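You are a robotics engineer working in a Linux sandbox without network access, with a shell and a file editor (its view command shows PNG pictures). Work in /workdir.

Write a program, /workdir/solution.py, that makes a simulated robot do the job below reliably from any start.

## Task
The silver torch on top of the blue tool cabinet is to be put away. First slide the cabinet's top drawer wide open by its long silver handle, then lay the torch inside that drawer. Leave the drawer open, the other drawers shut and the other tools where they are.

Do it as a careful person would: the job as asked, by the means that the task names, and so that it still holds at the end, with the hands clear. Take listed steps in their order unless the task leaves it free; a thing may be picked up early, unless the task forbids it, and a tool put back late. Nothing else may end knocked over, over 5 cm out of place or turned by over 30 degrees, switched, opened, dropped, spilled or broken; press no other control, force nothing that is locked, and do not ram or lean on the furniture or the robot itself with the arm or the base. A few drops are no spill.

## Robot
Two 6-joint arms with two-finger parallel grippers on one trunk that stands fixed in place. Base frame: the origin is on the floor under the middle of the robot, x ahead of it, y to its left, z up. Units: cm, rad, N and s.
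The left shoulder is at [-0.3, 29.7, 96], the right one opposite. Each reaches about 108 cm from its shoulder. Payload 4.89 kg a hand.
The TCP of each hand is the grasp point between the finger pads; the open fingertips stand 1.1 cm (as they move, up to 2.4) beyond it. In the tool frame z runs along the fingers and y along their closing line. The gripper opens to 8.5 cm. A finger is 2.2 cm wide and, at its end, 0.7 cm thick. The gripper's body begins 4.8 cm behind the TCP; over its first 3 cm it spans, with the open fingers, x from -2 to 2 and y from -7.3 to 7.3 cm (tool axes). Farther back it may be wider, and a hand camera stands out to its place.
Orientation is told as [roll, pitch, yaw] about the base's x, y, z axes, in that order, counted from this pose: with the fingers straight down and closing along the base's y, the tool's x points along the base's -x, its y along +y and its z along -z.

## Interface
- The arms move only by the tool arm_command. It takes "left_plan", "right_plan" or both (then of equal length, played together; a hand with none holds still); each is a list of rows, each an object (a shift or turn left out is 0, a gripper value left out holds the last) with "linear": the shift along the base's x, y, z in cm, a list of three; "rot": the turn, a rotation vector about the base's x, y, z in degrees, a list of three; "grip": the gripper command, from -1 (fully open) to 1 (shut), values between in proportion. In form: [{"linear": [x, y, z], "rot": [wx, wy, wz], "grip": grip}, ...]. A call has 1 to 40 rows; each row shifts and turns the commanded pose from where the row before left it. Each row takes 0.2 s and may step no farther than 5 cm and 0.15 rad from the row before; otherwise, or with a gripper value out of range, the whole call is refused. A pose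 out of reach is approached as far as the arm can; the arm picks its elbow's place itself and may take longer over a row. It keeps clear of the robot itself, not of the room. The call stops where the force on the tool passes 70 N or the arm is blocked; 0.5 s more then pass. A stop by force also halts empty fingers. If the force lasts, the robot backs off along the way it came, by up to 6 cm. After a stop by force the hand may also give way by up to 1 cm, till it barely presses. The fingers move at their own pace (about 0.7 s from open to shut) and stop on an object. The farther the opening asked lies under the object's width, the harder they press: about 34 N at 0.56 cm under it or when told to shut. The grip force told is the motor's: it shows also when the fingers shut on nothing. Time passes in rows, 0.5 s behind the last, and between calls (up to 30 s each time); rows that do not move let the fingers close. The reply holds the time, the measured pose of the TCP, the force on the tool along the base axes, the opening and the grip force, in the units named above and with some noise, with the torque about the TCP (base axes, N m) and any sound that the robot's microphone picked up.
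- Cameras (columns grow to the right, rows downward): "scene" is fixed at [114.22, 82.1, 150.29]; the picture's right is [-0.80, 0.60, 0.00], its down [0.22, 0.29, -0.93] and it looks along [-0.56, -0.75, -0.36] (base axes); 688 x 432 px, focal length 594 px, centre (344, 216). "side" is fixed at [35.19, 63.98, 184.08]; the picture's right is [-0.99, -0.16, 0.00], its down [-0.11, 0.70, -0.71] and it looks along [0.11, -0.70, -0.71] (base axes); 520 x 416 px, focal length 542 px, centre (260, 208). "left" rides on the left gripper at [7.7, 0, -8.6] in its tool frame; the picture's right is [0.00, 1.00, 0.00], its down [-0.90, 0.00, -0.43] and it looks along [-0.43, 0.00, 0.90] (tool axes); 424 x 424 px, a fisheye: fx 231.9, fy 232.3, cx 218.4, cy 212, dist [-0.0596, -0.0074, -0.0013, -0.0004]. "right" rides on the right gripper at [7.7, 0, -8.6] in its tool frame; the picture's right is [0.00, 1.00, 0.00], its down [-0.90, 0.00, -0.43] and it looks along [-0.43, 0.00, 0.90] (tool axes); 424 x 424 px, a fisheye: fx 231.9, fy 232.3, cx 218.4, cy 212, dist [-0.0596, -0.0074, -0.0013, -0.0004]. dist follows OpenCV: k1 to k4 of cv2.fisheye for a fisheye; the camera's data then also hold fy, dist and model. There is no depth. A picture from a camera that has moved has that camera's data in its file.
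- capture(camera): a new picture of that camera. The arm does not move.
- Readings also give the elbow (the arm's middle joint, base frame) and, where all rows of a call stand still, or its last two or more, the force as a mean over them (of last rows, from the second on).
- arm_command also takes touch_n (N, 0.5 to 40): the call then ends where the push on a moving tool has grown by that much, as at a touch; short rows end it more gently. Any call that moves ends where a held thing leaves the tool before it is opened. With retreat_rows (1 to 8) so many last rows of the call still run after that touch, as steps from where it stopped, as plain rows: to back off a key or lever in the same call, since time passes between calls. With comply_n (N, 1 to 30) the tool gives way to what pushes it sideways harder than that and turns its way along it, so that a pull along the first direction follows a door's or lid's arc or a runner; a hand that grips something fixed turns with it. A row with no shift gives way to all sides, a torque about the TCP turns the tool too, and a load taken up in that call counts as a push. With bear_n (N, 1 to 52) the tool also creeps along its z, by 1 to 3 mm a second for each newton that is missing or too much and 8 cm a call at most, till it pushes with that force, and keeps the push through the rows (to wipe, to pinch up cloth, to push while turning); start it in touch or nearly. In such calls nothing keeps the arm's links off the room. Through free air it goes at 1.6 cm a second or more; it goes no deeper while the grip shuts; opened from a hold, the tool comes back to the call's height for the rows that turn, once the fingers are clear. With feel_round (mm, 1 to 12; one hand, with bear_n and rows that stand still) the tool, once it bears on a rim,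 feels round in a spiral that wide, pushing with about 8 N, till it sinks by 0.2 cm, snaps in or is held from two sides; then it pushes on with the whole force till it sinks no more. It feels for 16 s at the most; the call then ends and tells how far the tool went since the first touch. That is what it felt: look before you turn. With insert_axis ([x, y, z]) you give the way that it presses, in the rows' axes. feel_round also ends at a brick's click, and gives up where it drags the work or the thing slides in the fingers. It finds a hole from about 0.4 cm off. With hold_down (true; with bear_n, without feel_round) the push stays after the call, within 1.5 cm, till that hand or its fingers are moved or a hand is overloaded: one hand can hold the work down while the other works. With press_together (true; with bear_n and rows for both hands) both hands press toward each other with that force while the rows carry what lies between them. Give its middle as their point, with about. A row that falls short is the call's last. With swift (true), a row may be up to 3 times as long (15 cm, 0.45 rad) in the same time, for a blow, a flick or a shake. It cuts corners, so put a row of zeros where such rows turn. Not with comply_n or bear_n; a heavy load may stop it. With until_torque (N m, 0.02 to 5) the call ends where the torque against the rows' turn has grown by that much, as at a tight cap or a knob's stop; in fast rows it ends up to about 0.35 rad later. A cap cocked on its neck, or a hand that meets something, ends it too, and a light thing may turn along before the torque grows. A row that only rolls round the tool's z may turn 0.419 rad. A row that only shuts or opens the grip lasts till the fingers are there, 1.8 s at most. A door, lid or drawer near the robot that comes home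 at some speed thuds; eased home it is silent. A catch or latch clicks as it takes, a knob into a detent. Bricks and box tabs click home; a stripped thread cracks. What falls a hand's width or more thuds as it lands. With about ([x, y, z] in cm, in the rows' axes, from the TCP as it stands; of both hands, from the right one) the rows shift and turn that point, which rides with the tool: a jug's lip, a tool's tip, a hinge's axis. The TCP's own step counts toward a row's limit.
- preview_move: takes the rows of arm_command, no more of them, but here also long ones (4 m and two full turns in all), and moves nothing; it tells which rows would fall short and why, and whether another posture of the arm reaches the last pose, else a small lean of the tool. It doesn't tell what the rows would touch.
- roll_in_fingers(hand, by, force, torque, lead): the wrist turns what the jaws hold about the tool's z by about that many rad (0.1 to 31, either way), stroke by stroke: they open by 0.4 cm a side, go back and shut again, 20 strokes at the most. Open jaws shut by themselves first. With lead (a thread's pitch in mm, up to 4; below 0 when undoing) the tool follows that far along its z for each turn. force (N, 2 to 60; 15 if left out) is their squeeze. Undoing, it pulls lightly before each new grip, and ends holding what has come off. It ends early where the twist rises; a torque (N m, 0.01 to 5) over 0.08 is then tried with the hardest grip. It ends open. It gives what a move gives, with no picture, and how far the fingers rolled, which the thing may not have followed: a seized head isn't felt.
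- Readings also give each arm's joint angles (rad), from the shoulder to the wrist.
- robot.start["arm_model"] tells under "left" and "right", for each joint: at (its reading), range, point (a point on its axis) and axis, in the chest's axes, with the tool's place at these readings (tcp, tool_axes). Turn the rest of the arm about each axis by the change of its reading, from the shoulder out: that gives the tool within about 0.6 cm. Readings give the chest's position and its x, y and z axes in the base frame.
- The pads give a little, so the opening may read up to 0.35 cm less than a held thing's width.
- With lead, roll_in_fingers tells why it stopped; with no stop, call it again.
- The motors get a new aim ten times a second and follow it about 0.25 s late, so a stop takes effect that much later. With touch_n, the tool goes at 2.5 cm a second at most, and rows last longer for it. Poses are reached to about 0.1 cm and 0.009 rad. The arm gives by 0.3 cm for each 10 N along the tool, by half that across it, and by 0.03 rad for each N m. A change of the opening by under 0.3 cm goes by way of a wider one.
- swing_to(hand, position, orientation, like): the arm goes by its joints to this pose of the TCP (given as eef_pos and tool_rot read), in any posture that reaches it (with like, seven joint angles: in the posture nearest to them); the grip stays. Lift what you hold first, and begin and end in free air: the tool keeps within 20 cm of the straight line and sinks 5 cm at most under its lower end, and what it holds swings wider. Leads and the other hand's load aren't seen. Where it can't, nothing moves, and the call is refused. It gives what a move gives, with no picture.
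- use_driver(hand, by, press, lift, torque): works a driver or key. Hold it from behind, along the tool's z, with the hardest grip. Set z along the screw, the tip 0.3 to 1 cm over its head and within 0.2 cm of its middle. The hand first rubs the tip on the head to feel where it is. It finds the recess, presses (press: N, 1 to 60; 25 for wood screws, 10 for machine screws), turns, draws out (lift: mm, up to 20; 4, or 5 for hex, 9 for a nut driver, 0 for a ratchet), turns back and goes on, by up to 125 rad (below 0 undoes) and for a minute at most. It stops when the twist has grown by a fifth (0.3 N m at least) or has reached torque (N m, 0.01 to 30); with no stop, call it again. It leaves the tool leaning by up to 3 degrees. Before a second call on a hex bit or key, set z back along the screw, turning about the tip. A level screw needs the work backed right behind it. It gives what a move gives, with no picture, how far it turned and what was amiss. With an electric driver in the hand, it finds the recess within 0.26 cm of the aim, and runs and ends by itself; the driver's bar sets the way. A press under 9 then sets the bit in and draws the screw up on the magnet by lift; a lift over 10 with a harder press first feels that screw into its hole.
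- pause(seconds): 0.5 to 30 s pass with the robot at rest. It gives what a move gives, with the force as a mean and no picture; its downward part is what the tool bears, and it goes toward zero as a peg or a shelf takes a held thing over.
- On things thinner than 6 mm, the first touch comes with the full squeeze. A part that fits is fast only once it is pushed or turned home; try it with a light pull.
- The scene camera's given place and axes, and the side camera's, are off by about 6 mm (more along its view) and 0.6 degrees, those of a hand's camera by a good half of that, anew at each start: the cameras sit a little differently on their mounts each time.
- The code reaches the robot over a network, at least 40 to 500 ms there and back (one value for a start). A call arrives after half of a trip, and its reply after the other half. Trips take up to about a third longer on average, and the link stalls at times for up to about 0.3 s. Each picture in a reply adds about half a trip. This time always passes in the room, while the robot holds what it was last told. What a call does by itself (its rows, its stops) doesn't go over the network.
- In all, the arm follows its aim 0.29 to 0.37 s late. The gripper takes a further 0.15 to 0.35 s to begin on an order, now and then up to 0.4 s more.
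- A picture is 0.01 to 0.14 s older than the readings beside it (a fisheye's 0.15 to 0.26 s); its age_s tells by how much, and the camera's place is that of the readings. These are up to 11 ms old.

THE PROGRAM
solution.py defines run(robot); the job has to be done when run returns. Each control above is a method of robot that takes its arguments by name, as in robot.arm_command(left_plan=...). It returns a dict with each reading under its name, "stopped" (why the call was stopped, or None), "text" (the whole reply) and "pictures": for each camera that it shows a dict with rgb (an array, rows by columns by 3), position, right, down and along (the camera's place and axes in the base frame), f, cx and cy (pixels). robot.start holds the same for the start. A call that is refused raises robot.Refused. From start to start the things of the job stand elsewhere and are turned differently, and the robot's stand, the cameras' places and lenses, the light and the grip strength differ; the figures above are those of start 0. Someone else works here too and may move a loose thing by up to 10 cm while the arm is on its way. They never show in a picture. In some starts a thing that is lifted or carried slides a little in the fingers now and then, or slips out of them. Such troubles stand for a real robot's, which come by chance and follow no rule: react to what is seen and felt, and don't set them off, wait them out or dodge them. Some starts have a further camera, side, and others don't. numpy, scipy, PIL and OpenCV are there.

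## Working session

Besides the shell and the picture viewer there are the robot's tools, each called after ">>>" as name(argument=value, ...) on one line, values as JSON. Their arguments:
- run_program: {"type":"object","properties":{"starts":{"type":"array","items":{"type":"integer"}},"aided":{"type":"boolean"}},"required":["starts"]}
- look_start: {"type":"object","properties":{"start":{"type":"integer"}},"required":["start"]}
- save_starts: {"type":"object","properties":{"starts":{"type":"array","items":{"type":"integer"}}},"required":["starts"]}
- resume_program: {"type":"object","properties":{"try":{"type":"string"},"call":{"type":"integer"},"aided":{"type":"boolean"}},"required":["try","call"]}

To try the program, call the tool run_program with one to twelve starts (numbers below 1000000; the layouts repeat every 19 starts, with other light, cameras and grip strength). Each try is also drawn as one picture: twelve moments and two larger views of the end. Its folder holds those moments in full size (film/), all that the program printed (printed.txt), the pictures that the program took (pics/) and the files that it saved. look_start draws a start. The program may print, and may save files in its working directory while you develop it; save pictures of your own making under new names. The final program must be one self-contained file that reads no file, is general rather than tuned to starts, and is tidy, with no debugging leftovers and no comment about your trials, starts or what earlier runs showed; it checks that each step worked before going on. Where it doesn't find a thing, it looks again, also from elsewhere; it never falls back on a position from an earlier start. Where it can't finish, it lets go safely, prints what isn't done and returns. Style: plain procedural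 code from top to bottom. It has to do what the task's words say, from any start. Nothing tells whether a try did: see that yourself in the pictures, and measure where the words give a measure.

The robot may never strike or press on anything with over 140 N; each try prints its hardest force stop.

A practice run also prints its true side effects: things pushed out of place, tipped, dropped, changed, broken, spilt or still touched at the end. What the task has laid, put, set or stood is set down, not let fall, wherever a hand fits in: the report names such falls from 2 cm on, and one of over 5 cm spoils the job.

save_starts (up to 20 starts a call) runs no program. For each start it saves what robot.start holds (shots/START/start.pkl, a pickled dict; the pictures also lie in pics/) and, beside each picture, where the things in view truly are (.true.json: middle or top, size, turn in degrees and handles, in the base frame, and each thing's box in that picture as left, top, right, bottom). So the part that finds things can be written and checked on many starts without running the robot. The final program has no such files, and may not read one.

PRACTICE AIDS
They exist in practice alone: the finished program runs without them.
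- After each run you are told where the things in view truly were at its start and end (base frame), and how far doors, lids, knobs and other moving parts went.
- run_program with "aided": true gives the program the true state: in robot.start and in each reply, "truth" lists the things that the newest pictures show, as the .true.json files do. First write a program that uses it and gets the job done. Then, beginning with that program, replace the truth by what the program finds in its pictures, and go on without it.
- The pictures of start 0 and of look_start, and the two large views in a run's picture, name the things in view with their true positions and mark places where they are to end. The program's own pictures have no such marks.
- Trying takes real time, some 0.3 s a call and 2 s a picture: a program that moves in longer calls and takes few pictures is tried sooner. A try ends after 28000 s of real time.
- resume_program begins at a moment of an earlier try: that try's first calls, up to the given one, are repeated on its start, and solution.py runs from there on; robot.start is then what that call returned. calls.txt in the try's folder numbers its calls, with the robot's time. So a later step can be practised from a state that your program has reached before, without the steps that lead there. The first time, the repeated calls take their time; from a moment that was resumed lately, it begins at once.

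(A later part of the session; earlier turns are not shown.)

View /workdir/runs/002_start17/pics/000_scene.png

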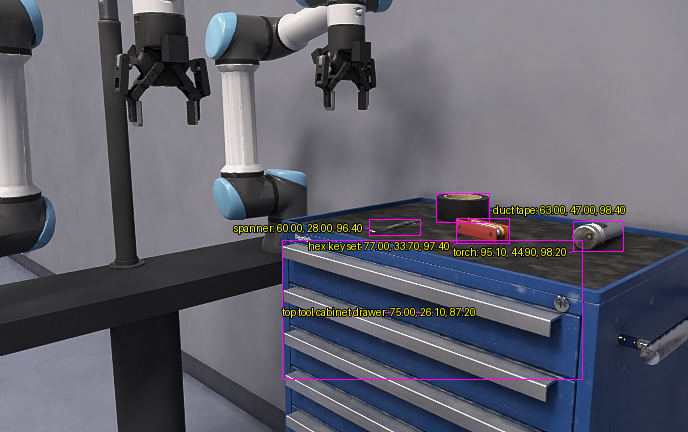

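View /workdir/dev/all_side.png

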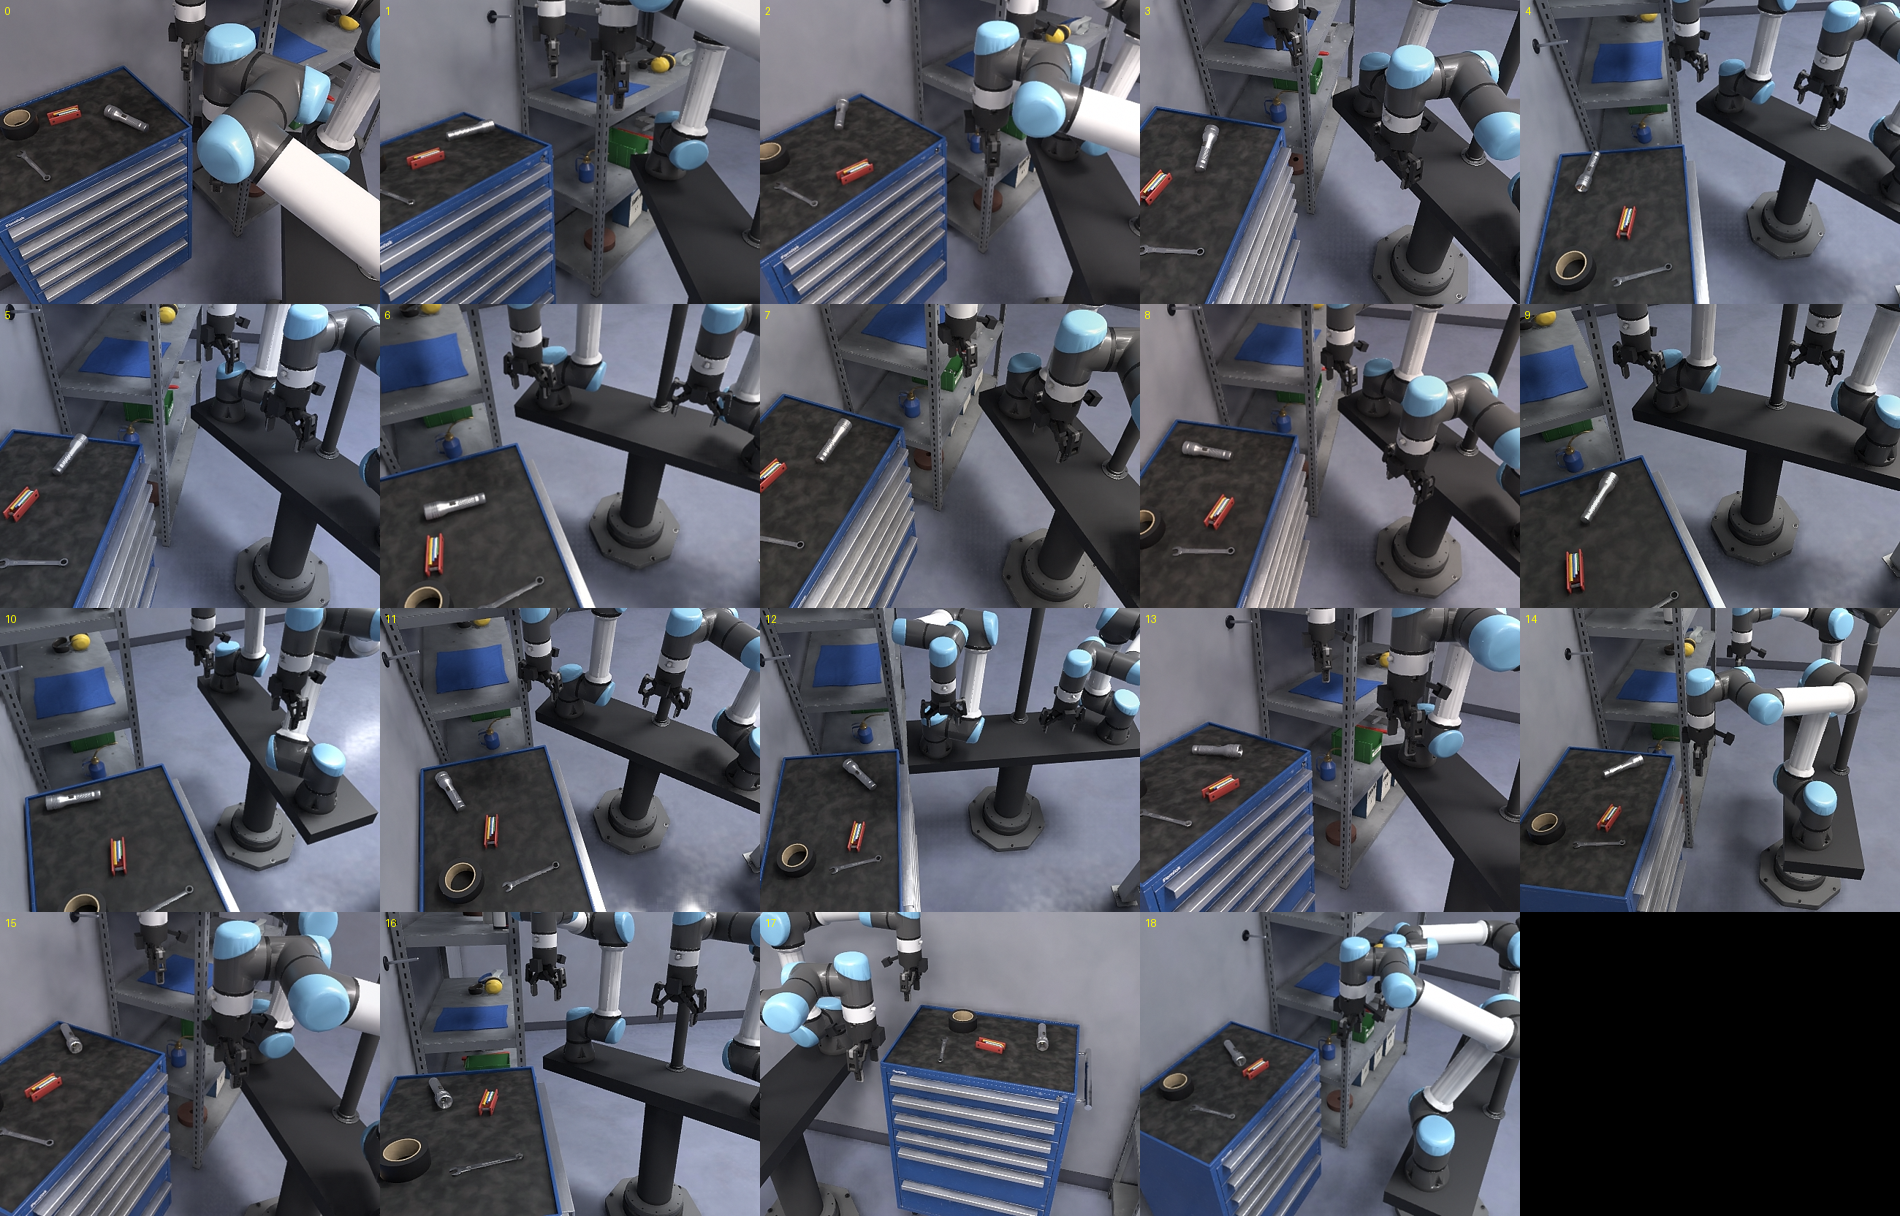

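```bash
cd /workdir; cat > dev/lib.py <<'E'
import pickle,json,glob,numpy as np,cv2
from PIL import Image, ImageDraw
def start(i): return pickle.load(open(f'/workdir/shots/{i}/start.pkl','rb'))
def truth(i):
    th={}
    for f in glob.glob(f'/workdir/shots/{i}/pics/*.true.json'):
        for t in json.load(open(f))['things']: th[t['name']]=t
    return th
def cabframe(i):
    d=truth(i)['top tool cabinet drawer']; a=np.array(d['axis'],float); a/=np.linalg.norm(a)
    R=np.stack([a,np.cross([0,0,1],a),[0,0,1]],1); o=np.array(d['handles'][0]); o[2]=0
    return R,o
def project(p,P):
    d=np.asarray(P,float)-p['position']; x=d@p['right']; y=d@p['down']; z=d@p['along']
    if p.get('model')=='fisheye':
        r=np.hypot(x,y)+1e-9; t=np.arctan2(r,z); k=p['dist']; td=t*(1+k[0]*t**2+k[1]*t**4+k[2]*t**6+k[3]*t**8)
        return np.stack([p['cx']+p['f']*td*x/r,p['cy']+p['fy']*td*y/r],-1),t<1.1
    return np.stack([p['cx']+p['f']*x/z,p['cy']+p['f']*y/z],-1),z>1
def warp(p,P):
    uv,ok=project(p,P); h,w=p['rgb'].shape[:2]
    ok=ok&(uv[...,0]>0)&(uv[...,0]<w-1)&(uv[...,1]>0)&(uv[...,1]<h-1)
    return cv2.remap(p['rgb'],uv[...,0].astype('f4')-0.5,uv[...,1].astype('f4')-0.5,cv2.INTER_LINEAR),ok
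def grid(im,u0,v0,su,sv,step=5):
    im=Image.fromarray(im.astype('u1')); d=ImageDraw.Draw(im); W,H=im.size
    for u in range(-300,300,step):
        x=(u-u0)/su
        if 0<=x<W: d.line([(x,0),(x,8)],fill='yellow'); d.text((x+1,8),str(u),fill='yellow')
    for v in range(-300,300,step):
        y=(v-v0)/sv
        if 0<=y<H: d.line([(0,y),(8,y)],fill='yellow'); d.text((9,y-5),str(v),fill='yellow')
    return im
E
cat > dev/m1.py <<'E'
from lib import *
def med(fn,cams,ids=range(19)):
    L=[]
    for i in ids:
        s=start(i);R,o=cabframe(i)
        for c in cams:
            im,ok=warp(s['pictures'][c],fn@R.T+o); im=im.astype('f4'); im[~ok]=np.nan; L.append(im)
    return np.nan_to_num(np.nanmedian(L,0))
Y,X=np.meshgrid(np.arange(-45,50,.1),np.arange(-56,6,.1))
a=med(np.stack([X,Y,0*X+96.8],-1),['side'])
Y,Z=np.meshgrid(np.arange(-45,50,.1),np.arange(102,50,-.1))
b=med(np.stack([0*Y-3,Y,Z],-1),['scene'],[10,12,14,16,17,18])
c=med(np.stack([0*Y+.3,Y,Z],-1),['scene'],[10,12,14,16,17,18])
im=Image.new('RGB',(1900,1140))
im.paste(grid(a,-45,-56,.1,.1),(0,0)); im.paste(grid(b,-45,102,.1,-.1),(0,620)); im.paste(grid(c,-45,102,.1,-.1),(950,620))
Y,X=np.meshgrid(np.arange(-45,50,.1),np.arange(-56,6,.1))
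a=med(np.stack([X,Y,0*X+96.8],-1),['right'],[0,1,3,4,6,9,11,13,15,16,12])
im.paste(grid(a,-45,-56,.1,.1),(950,0))
im.save('z.png')
E
cd dev; python3 m1.py 2>/dev/null
```

```text
(no output)
```

View /workdir/dev/z.png

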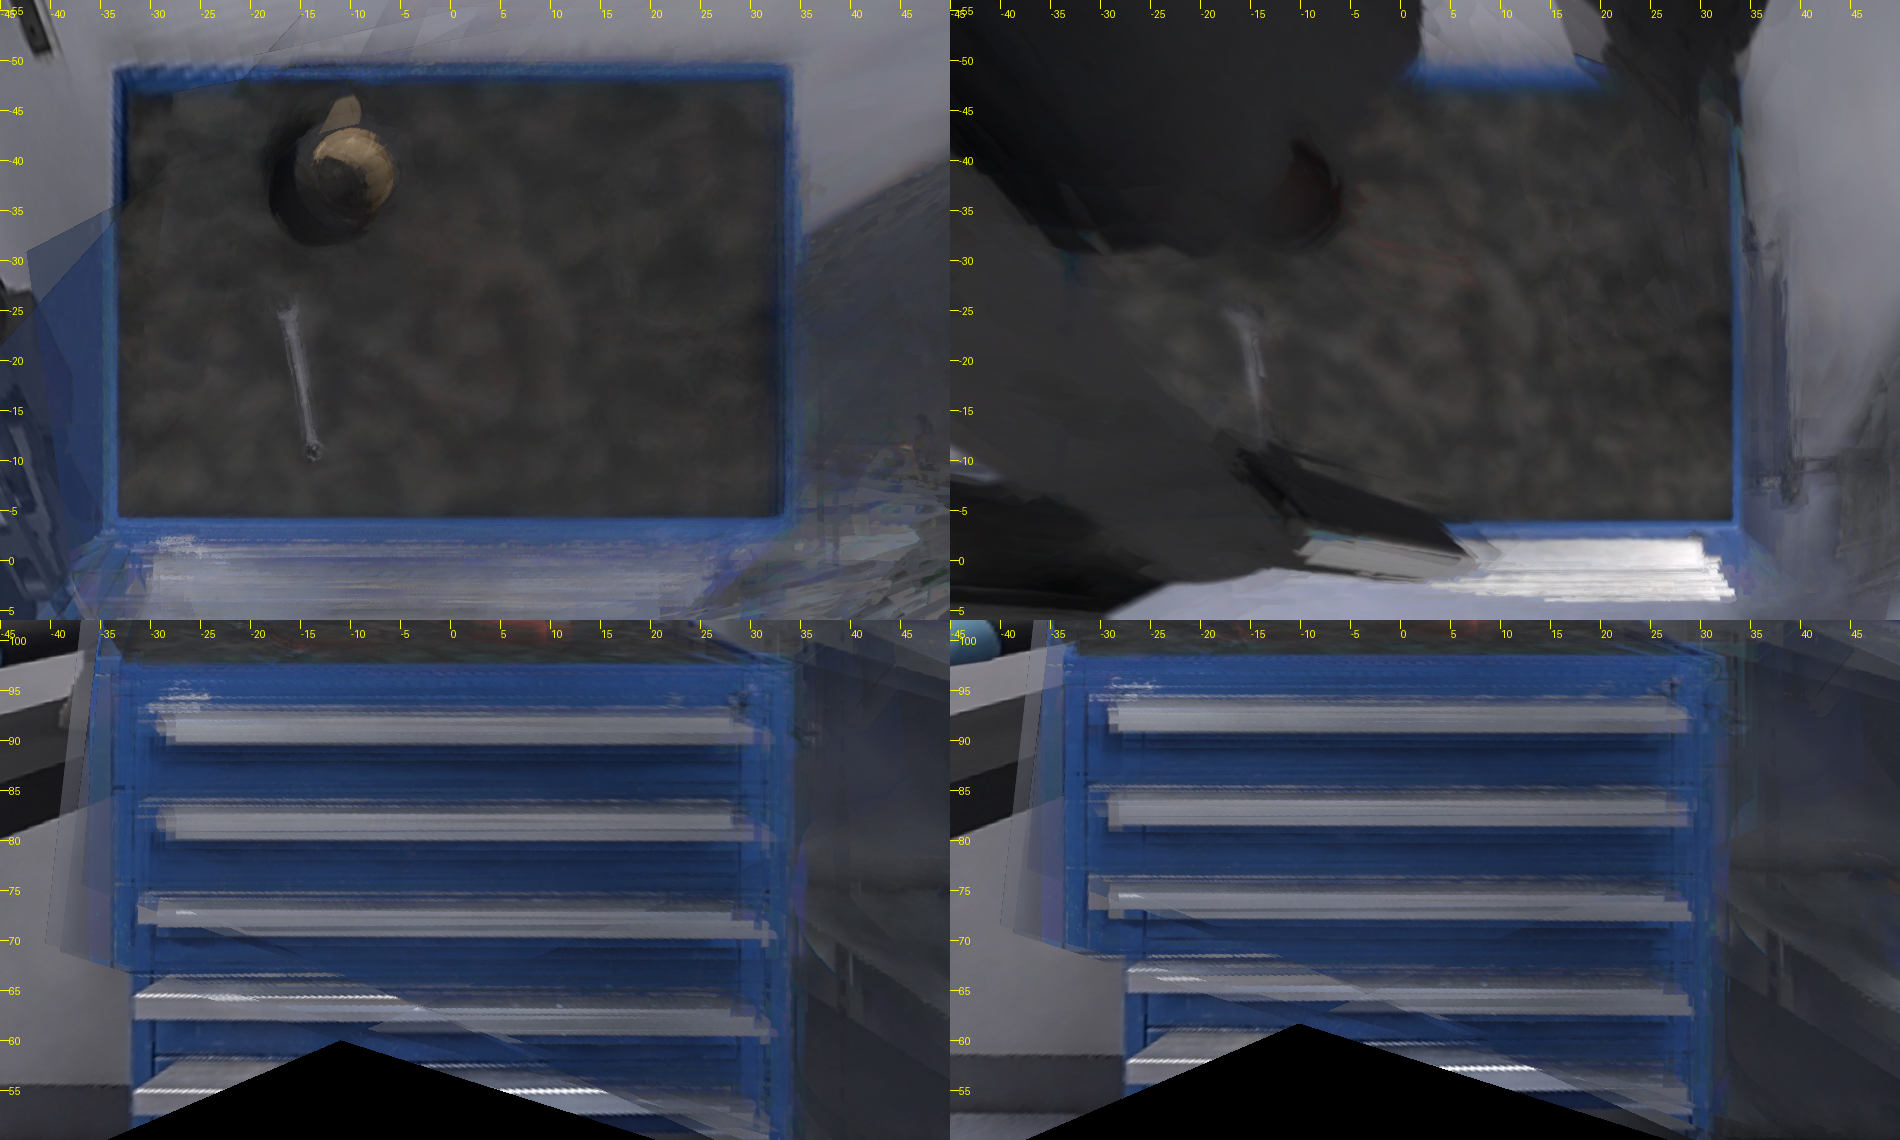

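```bash
cd /workdir/dev; cat > m2.py <<'E'
from lib import *
def med(fn,cams,ids=range(19),cab=False):
    L=[]
    for i in ids:
        s=start(i);R,o=cabframe(i) if cab else (np.eye(3),0)
        for c in cams:
            im,ok=warp(s['pictures'][c],fn@R.T+o); im=im.astype('f4'); im[~ok]=np.nan; L.append(im)
    return np.clip(1.4*np.nan_to_num(np.nanmedian(L,0)),0,255)
im=Image.new('RGB',(1700,1000))
Y,X=np.meshgrid(np.arange(-70,70,.2),np.arange(-30,30,.2))
im.paste(grid(med(np.stack([X,Y,0*X+79.75],-1),['side']),-70,-30,.2,.2,10),(0,0))
Y,X=np.meshgrid(np.arange(20,160,.2),np.arange(-70,10,.2))
im.paste(grid(med(np.stack([X,Y,0*X+100],-1),['side'],cab=True),20,-70,.2,.2,10),(0,300))
a=Image.fromarray(start(3)['pictures']['scene']['rgb']).resize((1000,628)); im.paste(a,(700,0))
im.save('z.png')
E
python3 m2.py 2>/dev/null
```

```text
(no output)
```

View /workdir/dev/z.png

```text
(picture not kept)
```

```bash
cd /workdir/dev; cat > m3.py <<'E'
from lib import *
# triangulate hand-picked points (montage coordinates) in the cabinet frame
def ray(i,cam,uv):
    p=start(i)['pictures'][cam]; R,o=cabframe(i)
    d=p['along']+p['right']*(uv[0]-p['cx'])/p['f']+p['down']*(uv[1]-p['cy'])/p['f']
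    return (p['position']-o)@R, d@R/np.linalg.norm(d)
def tri(L):
    A=np.zeros((3,3));b=np.zeros(3)
    for c,d in L: M=np.eye(3)-np.outer(d,d);A+=M;b+=M@c
    x=np.linalg.solve(A,b); return x.round(1),[round(float(np.linalg.norm(np.cross(x-c,d))),1) for c,d in L]
def sc(i,x,y): return ray(i,'scene',((x-(i%4)*480)*688/480,(y-(i//4)*320)*688/480))
def sd(i,x,y): return ray(i,'side',((x-(i%5)*380)*520/380,(y-(i//5)*304)*520/380))
print('peg root',tri([sc(0,77,41),sc(1,563,65),sc(5,604,384),sc(12,189,1020),sc(18,1171,1347),sd(1,492,16),sd(14,1567,654),sd(18,1247,936),sd(4,1535,46)]))
print('peg tip',tri([sc(0,102,41),sc(1,597,64),sc(5,626,384),sd(14,1598,654),sd(4,1567,43),sd(16,418,959),sd(1,515,18)]))
def med(fn,cams,ids):
    L=[]
    for i in ids:
        s=start(i);R,o=cabframe(i)
        for c in cams:
            im,ok=warp(s['pictures'][c],fn@R.T+o); im=im.astype('f4'); im[~ok]=np.nan; L.append(im)
    return np.clip(1.4*np.nan_to_num(np.nanmedian(L,0)),0,255)
im=Image.new('RGB',(1500,600))
for k,y in enumerate((54,57,60)):
    X,Z=np.meshgrid(np.arange(-70,30,.2),np.arange(170,50,-.2))
    im.paste(grid(med(np.stack([X,0*X+y,Z],-1),['scene'],range(19)),-70,170,.2,-.2,10),(500*k,0))
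im.save('z.png')
E
python3 m3.py 2>/dev/null
```

```text
peg root (array([-49.9,  52.9, 130.5]), [2.2, 0.2, 1.1, 0.7, 1.6, 0.9, 1.4, 0.7, 0.5])
peg tip (array([-38.4,  52.5, 131.1]), [2.6, 1.7, 1.3, 2.0, 0.4, 1.2, 1.7])
```

View /workdir/dev/z.png

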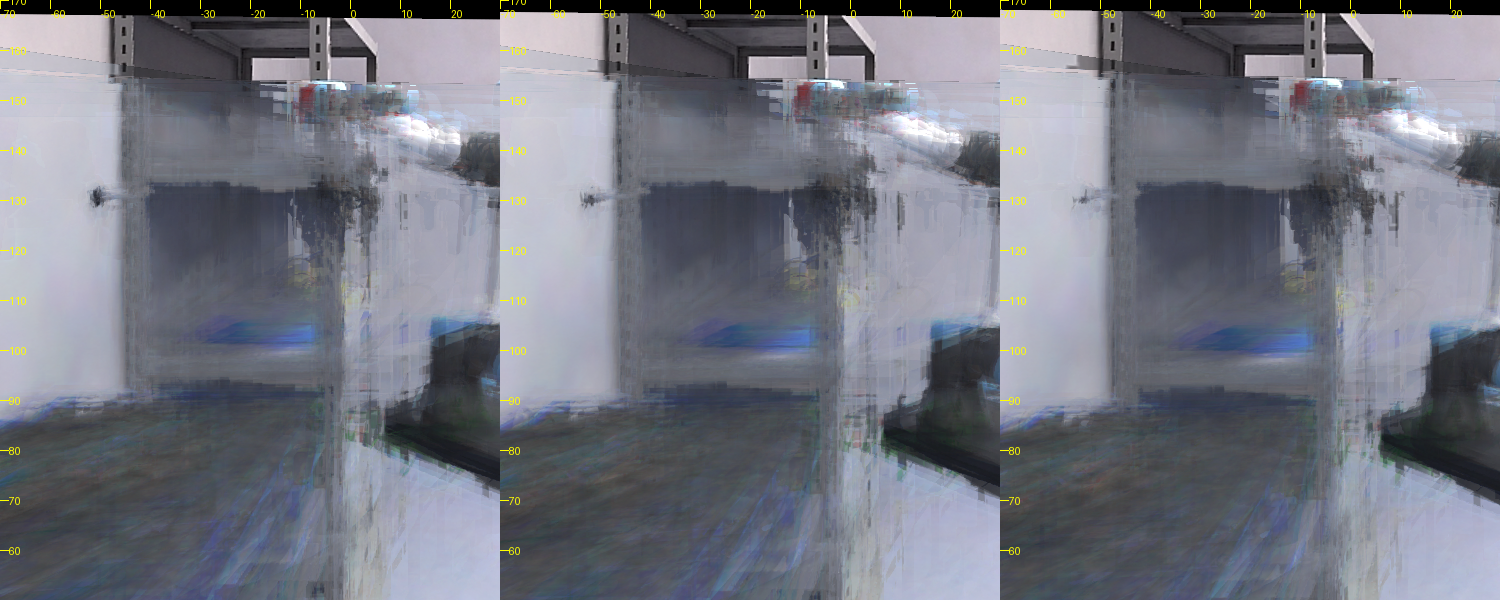

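```bash
cd /workdir/dev; cat > p_arm.py <<'E'
# ---------------------------------------------------------------- arm model
# The left arm is the mirror image of the right one. Joint vectors hold the six moving joints.

UP = np.array([0.0, 0.0, 1.0])
TOOL_DOWN = np.diag([-1.0, 1.0, -1.0])
HANDS = ("left", "right")
ARM_BASE = np.array([6.0, -42.0, 96.0])
UPPER_ARM, FOREARM, WRIST_SIDE, WRIST_LINK, TOOL_LENGTH = 42.5, 39.2, 13.4, 10.0, 24.2
JOINT_LOW = np.array([-2.967, -1.658, 0.035, -1.152, -2.967, -3.054])
JOINT_HIGH = np.array([2.967, 1.955, 2.862, 4.765, 2.967, 3.054])
# Balls (x, y, z, radius in the tool frame) that cover the hand, its camera and its open fingers.
HAND_BALLS = np.array([[0, 0, -26, 5], [0, 0, -20, 4.2], [0, 0, -15, 4.2], [0, 0, -11, 4.2],
                       [7.7, 0, -9.5, 2.8], [4.5, 0, -12, 2.5], [0, 0, -7, 2.4],
                       [0, 5.2, -6.8, 2.2], [0, -5.2, -6.8, 2.2]])
FINGER_BALLS = np.array([[0, 5.7, -3, 1.8], [0, -5.7, -3, 1.8], [0, 4.7, 0, 1.4], [0, -4.7, 0, 1.4],
                         [0, 0, 0.8, 1.6]])


def mirror(hand):
    return np.array([1.0, 1.0 if hand == "right" else -1.0, 1.0])


def wrap(angle):
    return (angle + np.pi) % (2 * np.pi) - np.pi


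def forward(hand, q):
    """TCP places, tool axes and the balls (middles, radii) that cover the arm, for rows of joint angles."""
    q = np.atleast_2d(q)
    c, s = np.cos(q[:, :1]), np.sin(q[:, :1])
    ahead, side = np.hstack([c, s, 0 * c]), np.hstack([-s, c, 0 * c])

    def leaning(angle):
        return np.sin(angle)[:, None] * ahead + np.cos(angle)[:, None] * UP

    upper, fore = UPPER_ARM * leaning(q[:, 1]), FOREARM * leaning(q[:, 1] + q[:, 2])
    link = leaning(q[:, 1] + q[:, 2] - q[:, 3] + np.pi / 2)
    base = ARM_BASE + 0 * ahead
    elbow = base + upper
    wrist = elbow + fore + WRIST_SIDE * side
    z = np.cos(q[:, 4:5]) * side + np.sin(q[:, 4:5]) * np.cross(side, link)
    x = -np.cos(q[:, 5:6]) * link - np.sin(q[:, 5:6]) * np.cross(z, link)
    tcp = wrist + WRIST_LINK * link + TOOL_LENGTH * z
    balls = [(base - 11 * UP, 7.5), (base, 7.0), (base + 9 * side, 6.2), (base + 15.5 * side, 6.5)]
    balls += [(base + 13.8 * side + t * upper, 5.4) for t in (0.2, 0.4, 0.6, 0.8)]
    balls += [(elbow + 15 * side, 7.0), (elbow + 2 * side, 6.5)]
    balls += [(elbow + 0.7 * side + t * fore, 4.6) for t in (0.2, 0.36, 0.52, 0.68, 0.84)]
    balls += [(elbow + fore - side, 5.0), (wrist - 7 * side, 4.4), (wrist - 1.5 * link, 5.0), (wrist + 5 * link, 4.3)]
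    m = mirror(hand)
    tcp, x, z = tcp * m, x * m, z * m
    axes = np.stack([x, np.cross(z, x), z], -1)
    in_tool = np.vstack([HAND_BALLS, FINGER_BALLS])
    middles = np.concatenate([np.stack([b[0] for b in balls], 1) * m,
                              tcp[:, None] + np.einsum("nij,kj->nki", axes, in_tool[:, :3])], 1)
    return tcp, axes, middles, np.concatenate([[b[1] for b in balls], in_tool[:, 3]])


def inverse(hand, tcp, axes, wrist_sign):
    """Joint angles for rows of tool poses, with the wrist bent to the given side; NaN out of reach."""
    m = mirror(hand)
    tcp = np.atleast_2d(tcp) * m
    axes = np.broadcast_to(axes, (len(tcp), 3, 3))
    x, z = axes[:, :, 0] * m, axes[:, :, 2] * m
    centre = tcp - TOOL_LENGTH * z - ARM_BASE
    with np.errstate(invalid="ignore", divide="ignore"):
        pan = np.arctan2(centre[:, 1], centre[:, 0]) - np.arcsin(WRIST_SIDE / np.hypot(centre[:, 0], centre[:, 1]))
        ahead = np.stack([np.cos(pan), np.sin(pan), 0 * pan], 1)
        side = np.cross(UP, ahead)
        bend = wrist_sign * np.arccos(np.sum(z * side, 1))
        link = np.cross(z, side) / np.sin(bend)[:, None]
        wrist = centre - WRIST_LINK * link
        out, high = np.sum(wrist * ahead, 1), wrist[:, 2]
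        elbow = np.arccos((out ** 2 + high ** 2 - UPPER_ARM ** 2 - FOREARM ** 2) / (2 * UPPER_ARM * FOREARM))
        lift = np.arctan2(out, high) - np.arctan2(FOREARM * np.sin(elbow), UPPER_ARM + FOREARM * np.cos(elbow))
        pitch = lift + elbow + np.pi / 2 - np.arctan2(np.sum(link * ahead, 1), link[:, 2])
        roll = np.arctan2(-np.sum(x * np.cross(z, link), 1), -np.sum(x * link, 1))
    q = np.stack([pan, lift, elbow, pitch, bend, roll], 1)
    middle = (JOINT_LOW + JOINT_HIGH) / 2
    return middle + wrap(q - middle)


def joints(reading, hand):
    return np.delete(np.array(reading[hand + "_joint angles"], float), 2)


def tool_pose(reading, hand):
    turn = Rotation.from_euler("xyz", reading[hand + "_tool_rot"]).as_matrix()
    return np.array(reading[hand + "_eef_pos"], float), turn @ TOOL_DOWN


def tool_axes(z, y):
    """The tool's axes with the fingers along z and closing along y."""
    z = np.asarray(z, float) / np.linalg.norm(z)
    x = np.cross(y, z)
    x /= np.linalg.norm(x)
    return np.stack([x, np.cross(z, x), z], 1)

E
cat > t1.py <<'E'
from lib import *
from scipy.spatial.transform import Rotation
exec(open('p_arm.py').read())
for i in (0,3,10,12,17,18):
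    s=start(i)
    for h in HANDS:
        q=joints(s,h); t,a,m,r=forward(h,q); p,R=tool_pose(s,h)
        print(i,h,(t[0]-p).round(2),np.abs(a[0]-R).max().round(4),(inverse(h,p,R,1)[0]-q).round(3))
q=np.random.uniform(JOINT_LOW,JOINT_HIGH,(1000,6)); q[:,1]=np.abs(q[:,1])*.3;q[:,2]=np.clip(q[:,2],.8,2)
t,a,_,_=forward('left',q); print(np.nanmedian(np.abs(inverse('left',t,a,np.sign(q[:,4]))-q)))
im=Image.new('RGB',(1376*1,864))
for k,i in enumerate((3,)):
    s=start(i);p=s['pictures']['scene'];a=Image.fromarray(p['rgb']).resize((1376,864),Image.LANCZOS);d=ImageDraw.Draw(a)
    for h in HANDS:
        _,_,m,r=forward(h,joints(s,h)); uv,_=project(p,m[0]); rr=r*p['f']/((m[0]-p['position'])@p['along'])
        for (u,v),e in zip(uv*2,rr*2): d.ellipse([u-e,v-e,u+e,v+e],outline='yellow')
    for z in range(130,160,5):
        uv,_=project(p,np.array([-9,0,z])); d.text(tuple(uv*2),'-'+str(z),fill='red')
    im.paste(a,(0,0))
im.crop((450,0,1376,720)).save('z.png')
E
python3 t1.py
```

```text
0 left [ 0.   -0.06  0.07] 0.0019 [-0.001 -0.     0.002 -0.001 -0.    -0.001]
0 right [-0.02  0.01  0.05] 0.002 [-0.     0.001  0.     0.    -0.     0.002]
3 left [-0.   -0.01 -0.02] 0.0002 [-0. -0. -0. -0. -0. -0.]
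3 right [-0.    0.   -0.07] 0.002 [-0.    -0.001 -0.001  0.001 -0.    -0.001]
10 left [-0.04 -0.01  0.04] 0.0015 [ 0.001  0.002  0.    -0.    -0.     0.001]
10 right [ 0.05 -0.04  0.04] 0.001 [0.002 0.    0.001 0.    0.001 0.002]
12 left [ 0.04 -0.    0.05] 0.0017 [ 0.     0.     0.001 -0.001 -0.     0.   ]
12 right [-0.04 -0.    0.02] 0.0017 [ 0.002  0.002 -0.001 -0.     0.001  0.002]
17 left [-0.02 -0.03  0.05] 0.002 [-0.001  0.001 -0.    -0.001 -0.    -0.001]
17 right [ 0.05  0.02 -0.  ] 0.0002 [-0.    -0.001  0.001 -0.    -0.    -0.   ]
18 left [ 0.01 -0.01  0.04] 0.0011 [-0.001 -0.001  0.001  0.    -0.001 -0.001]
18 right [0.02 0.01 0.03] 0.0009 [ 0.  0.  0. -0. -0.  0.]
2.220446049250313e-16
```

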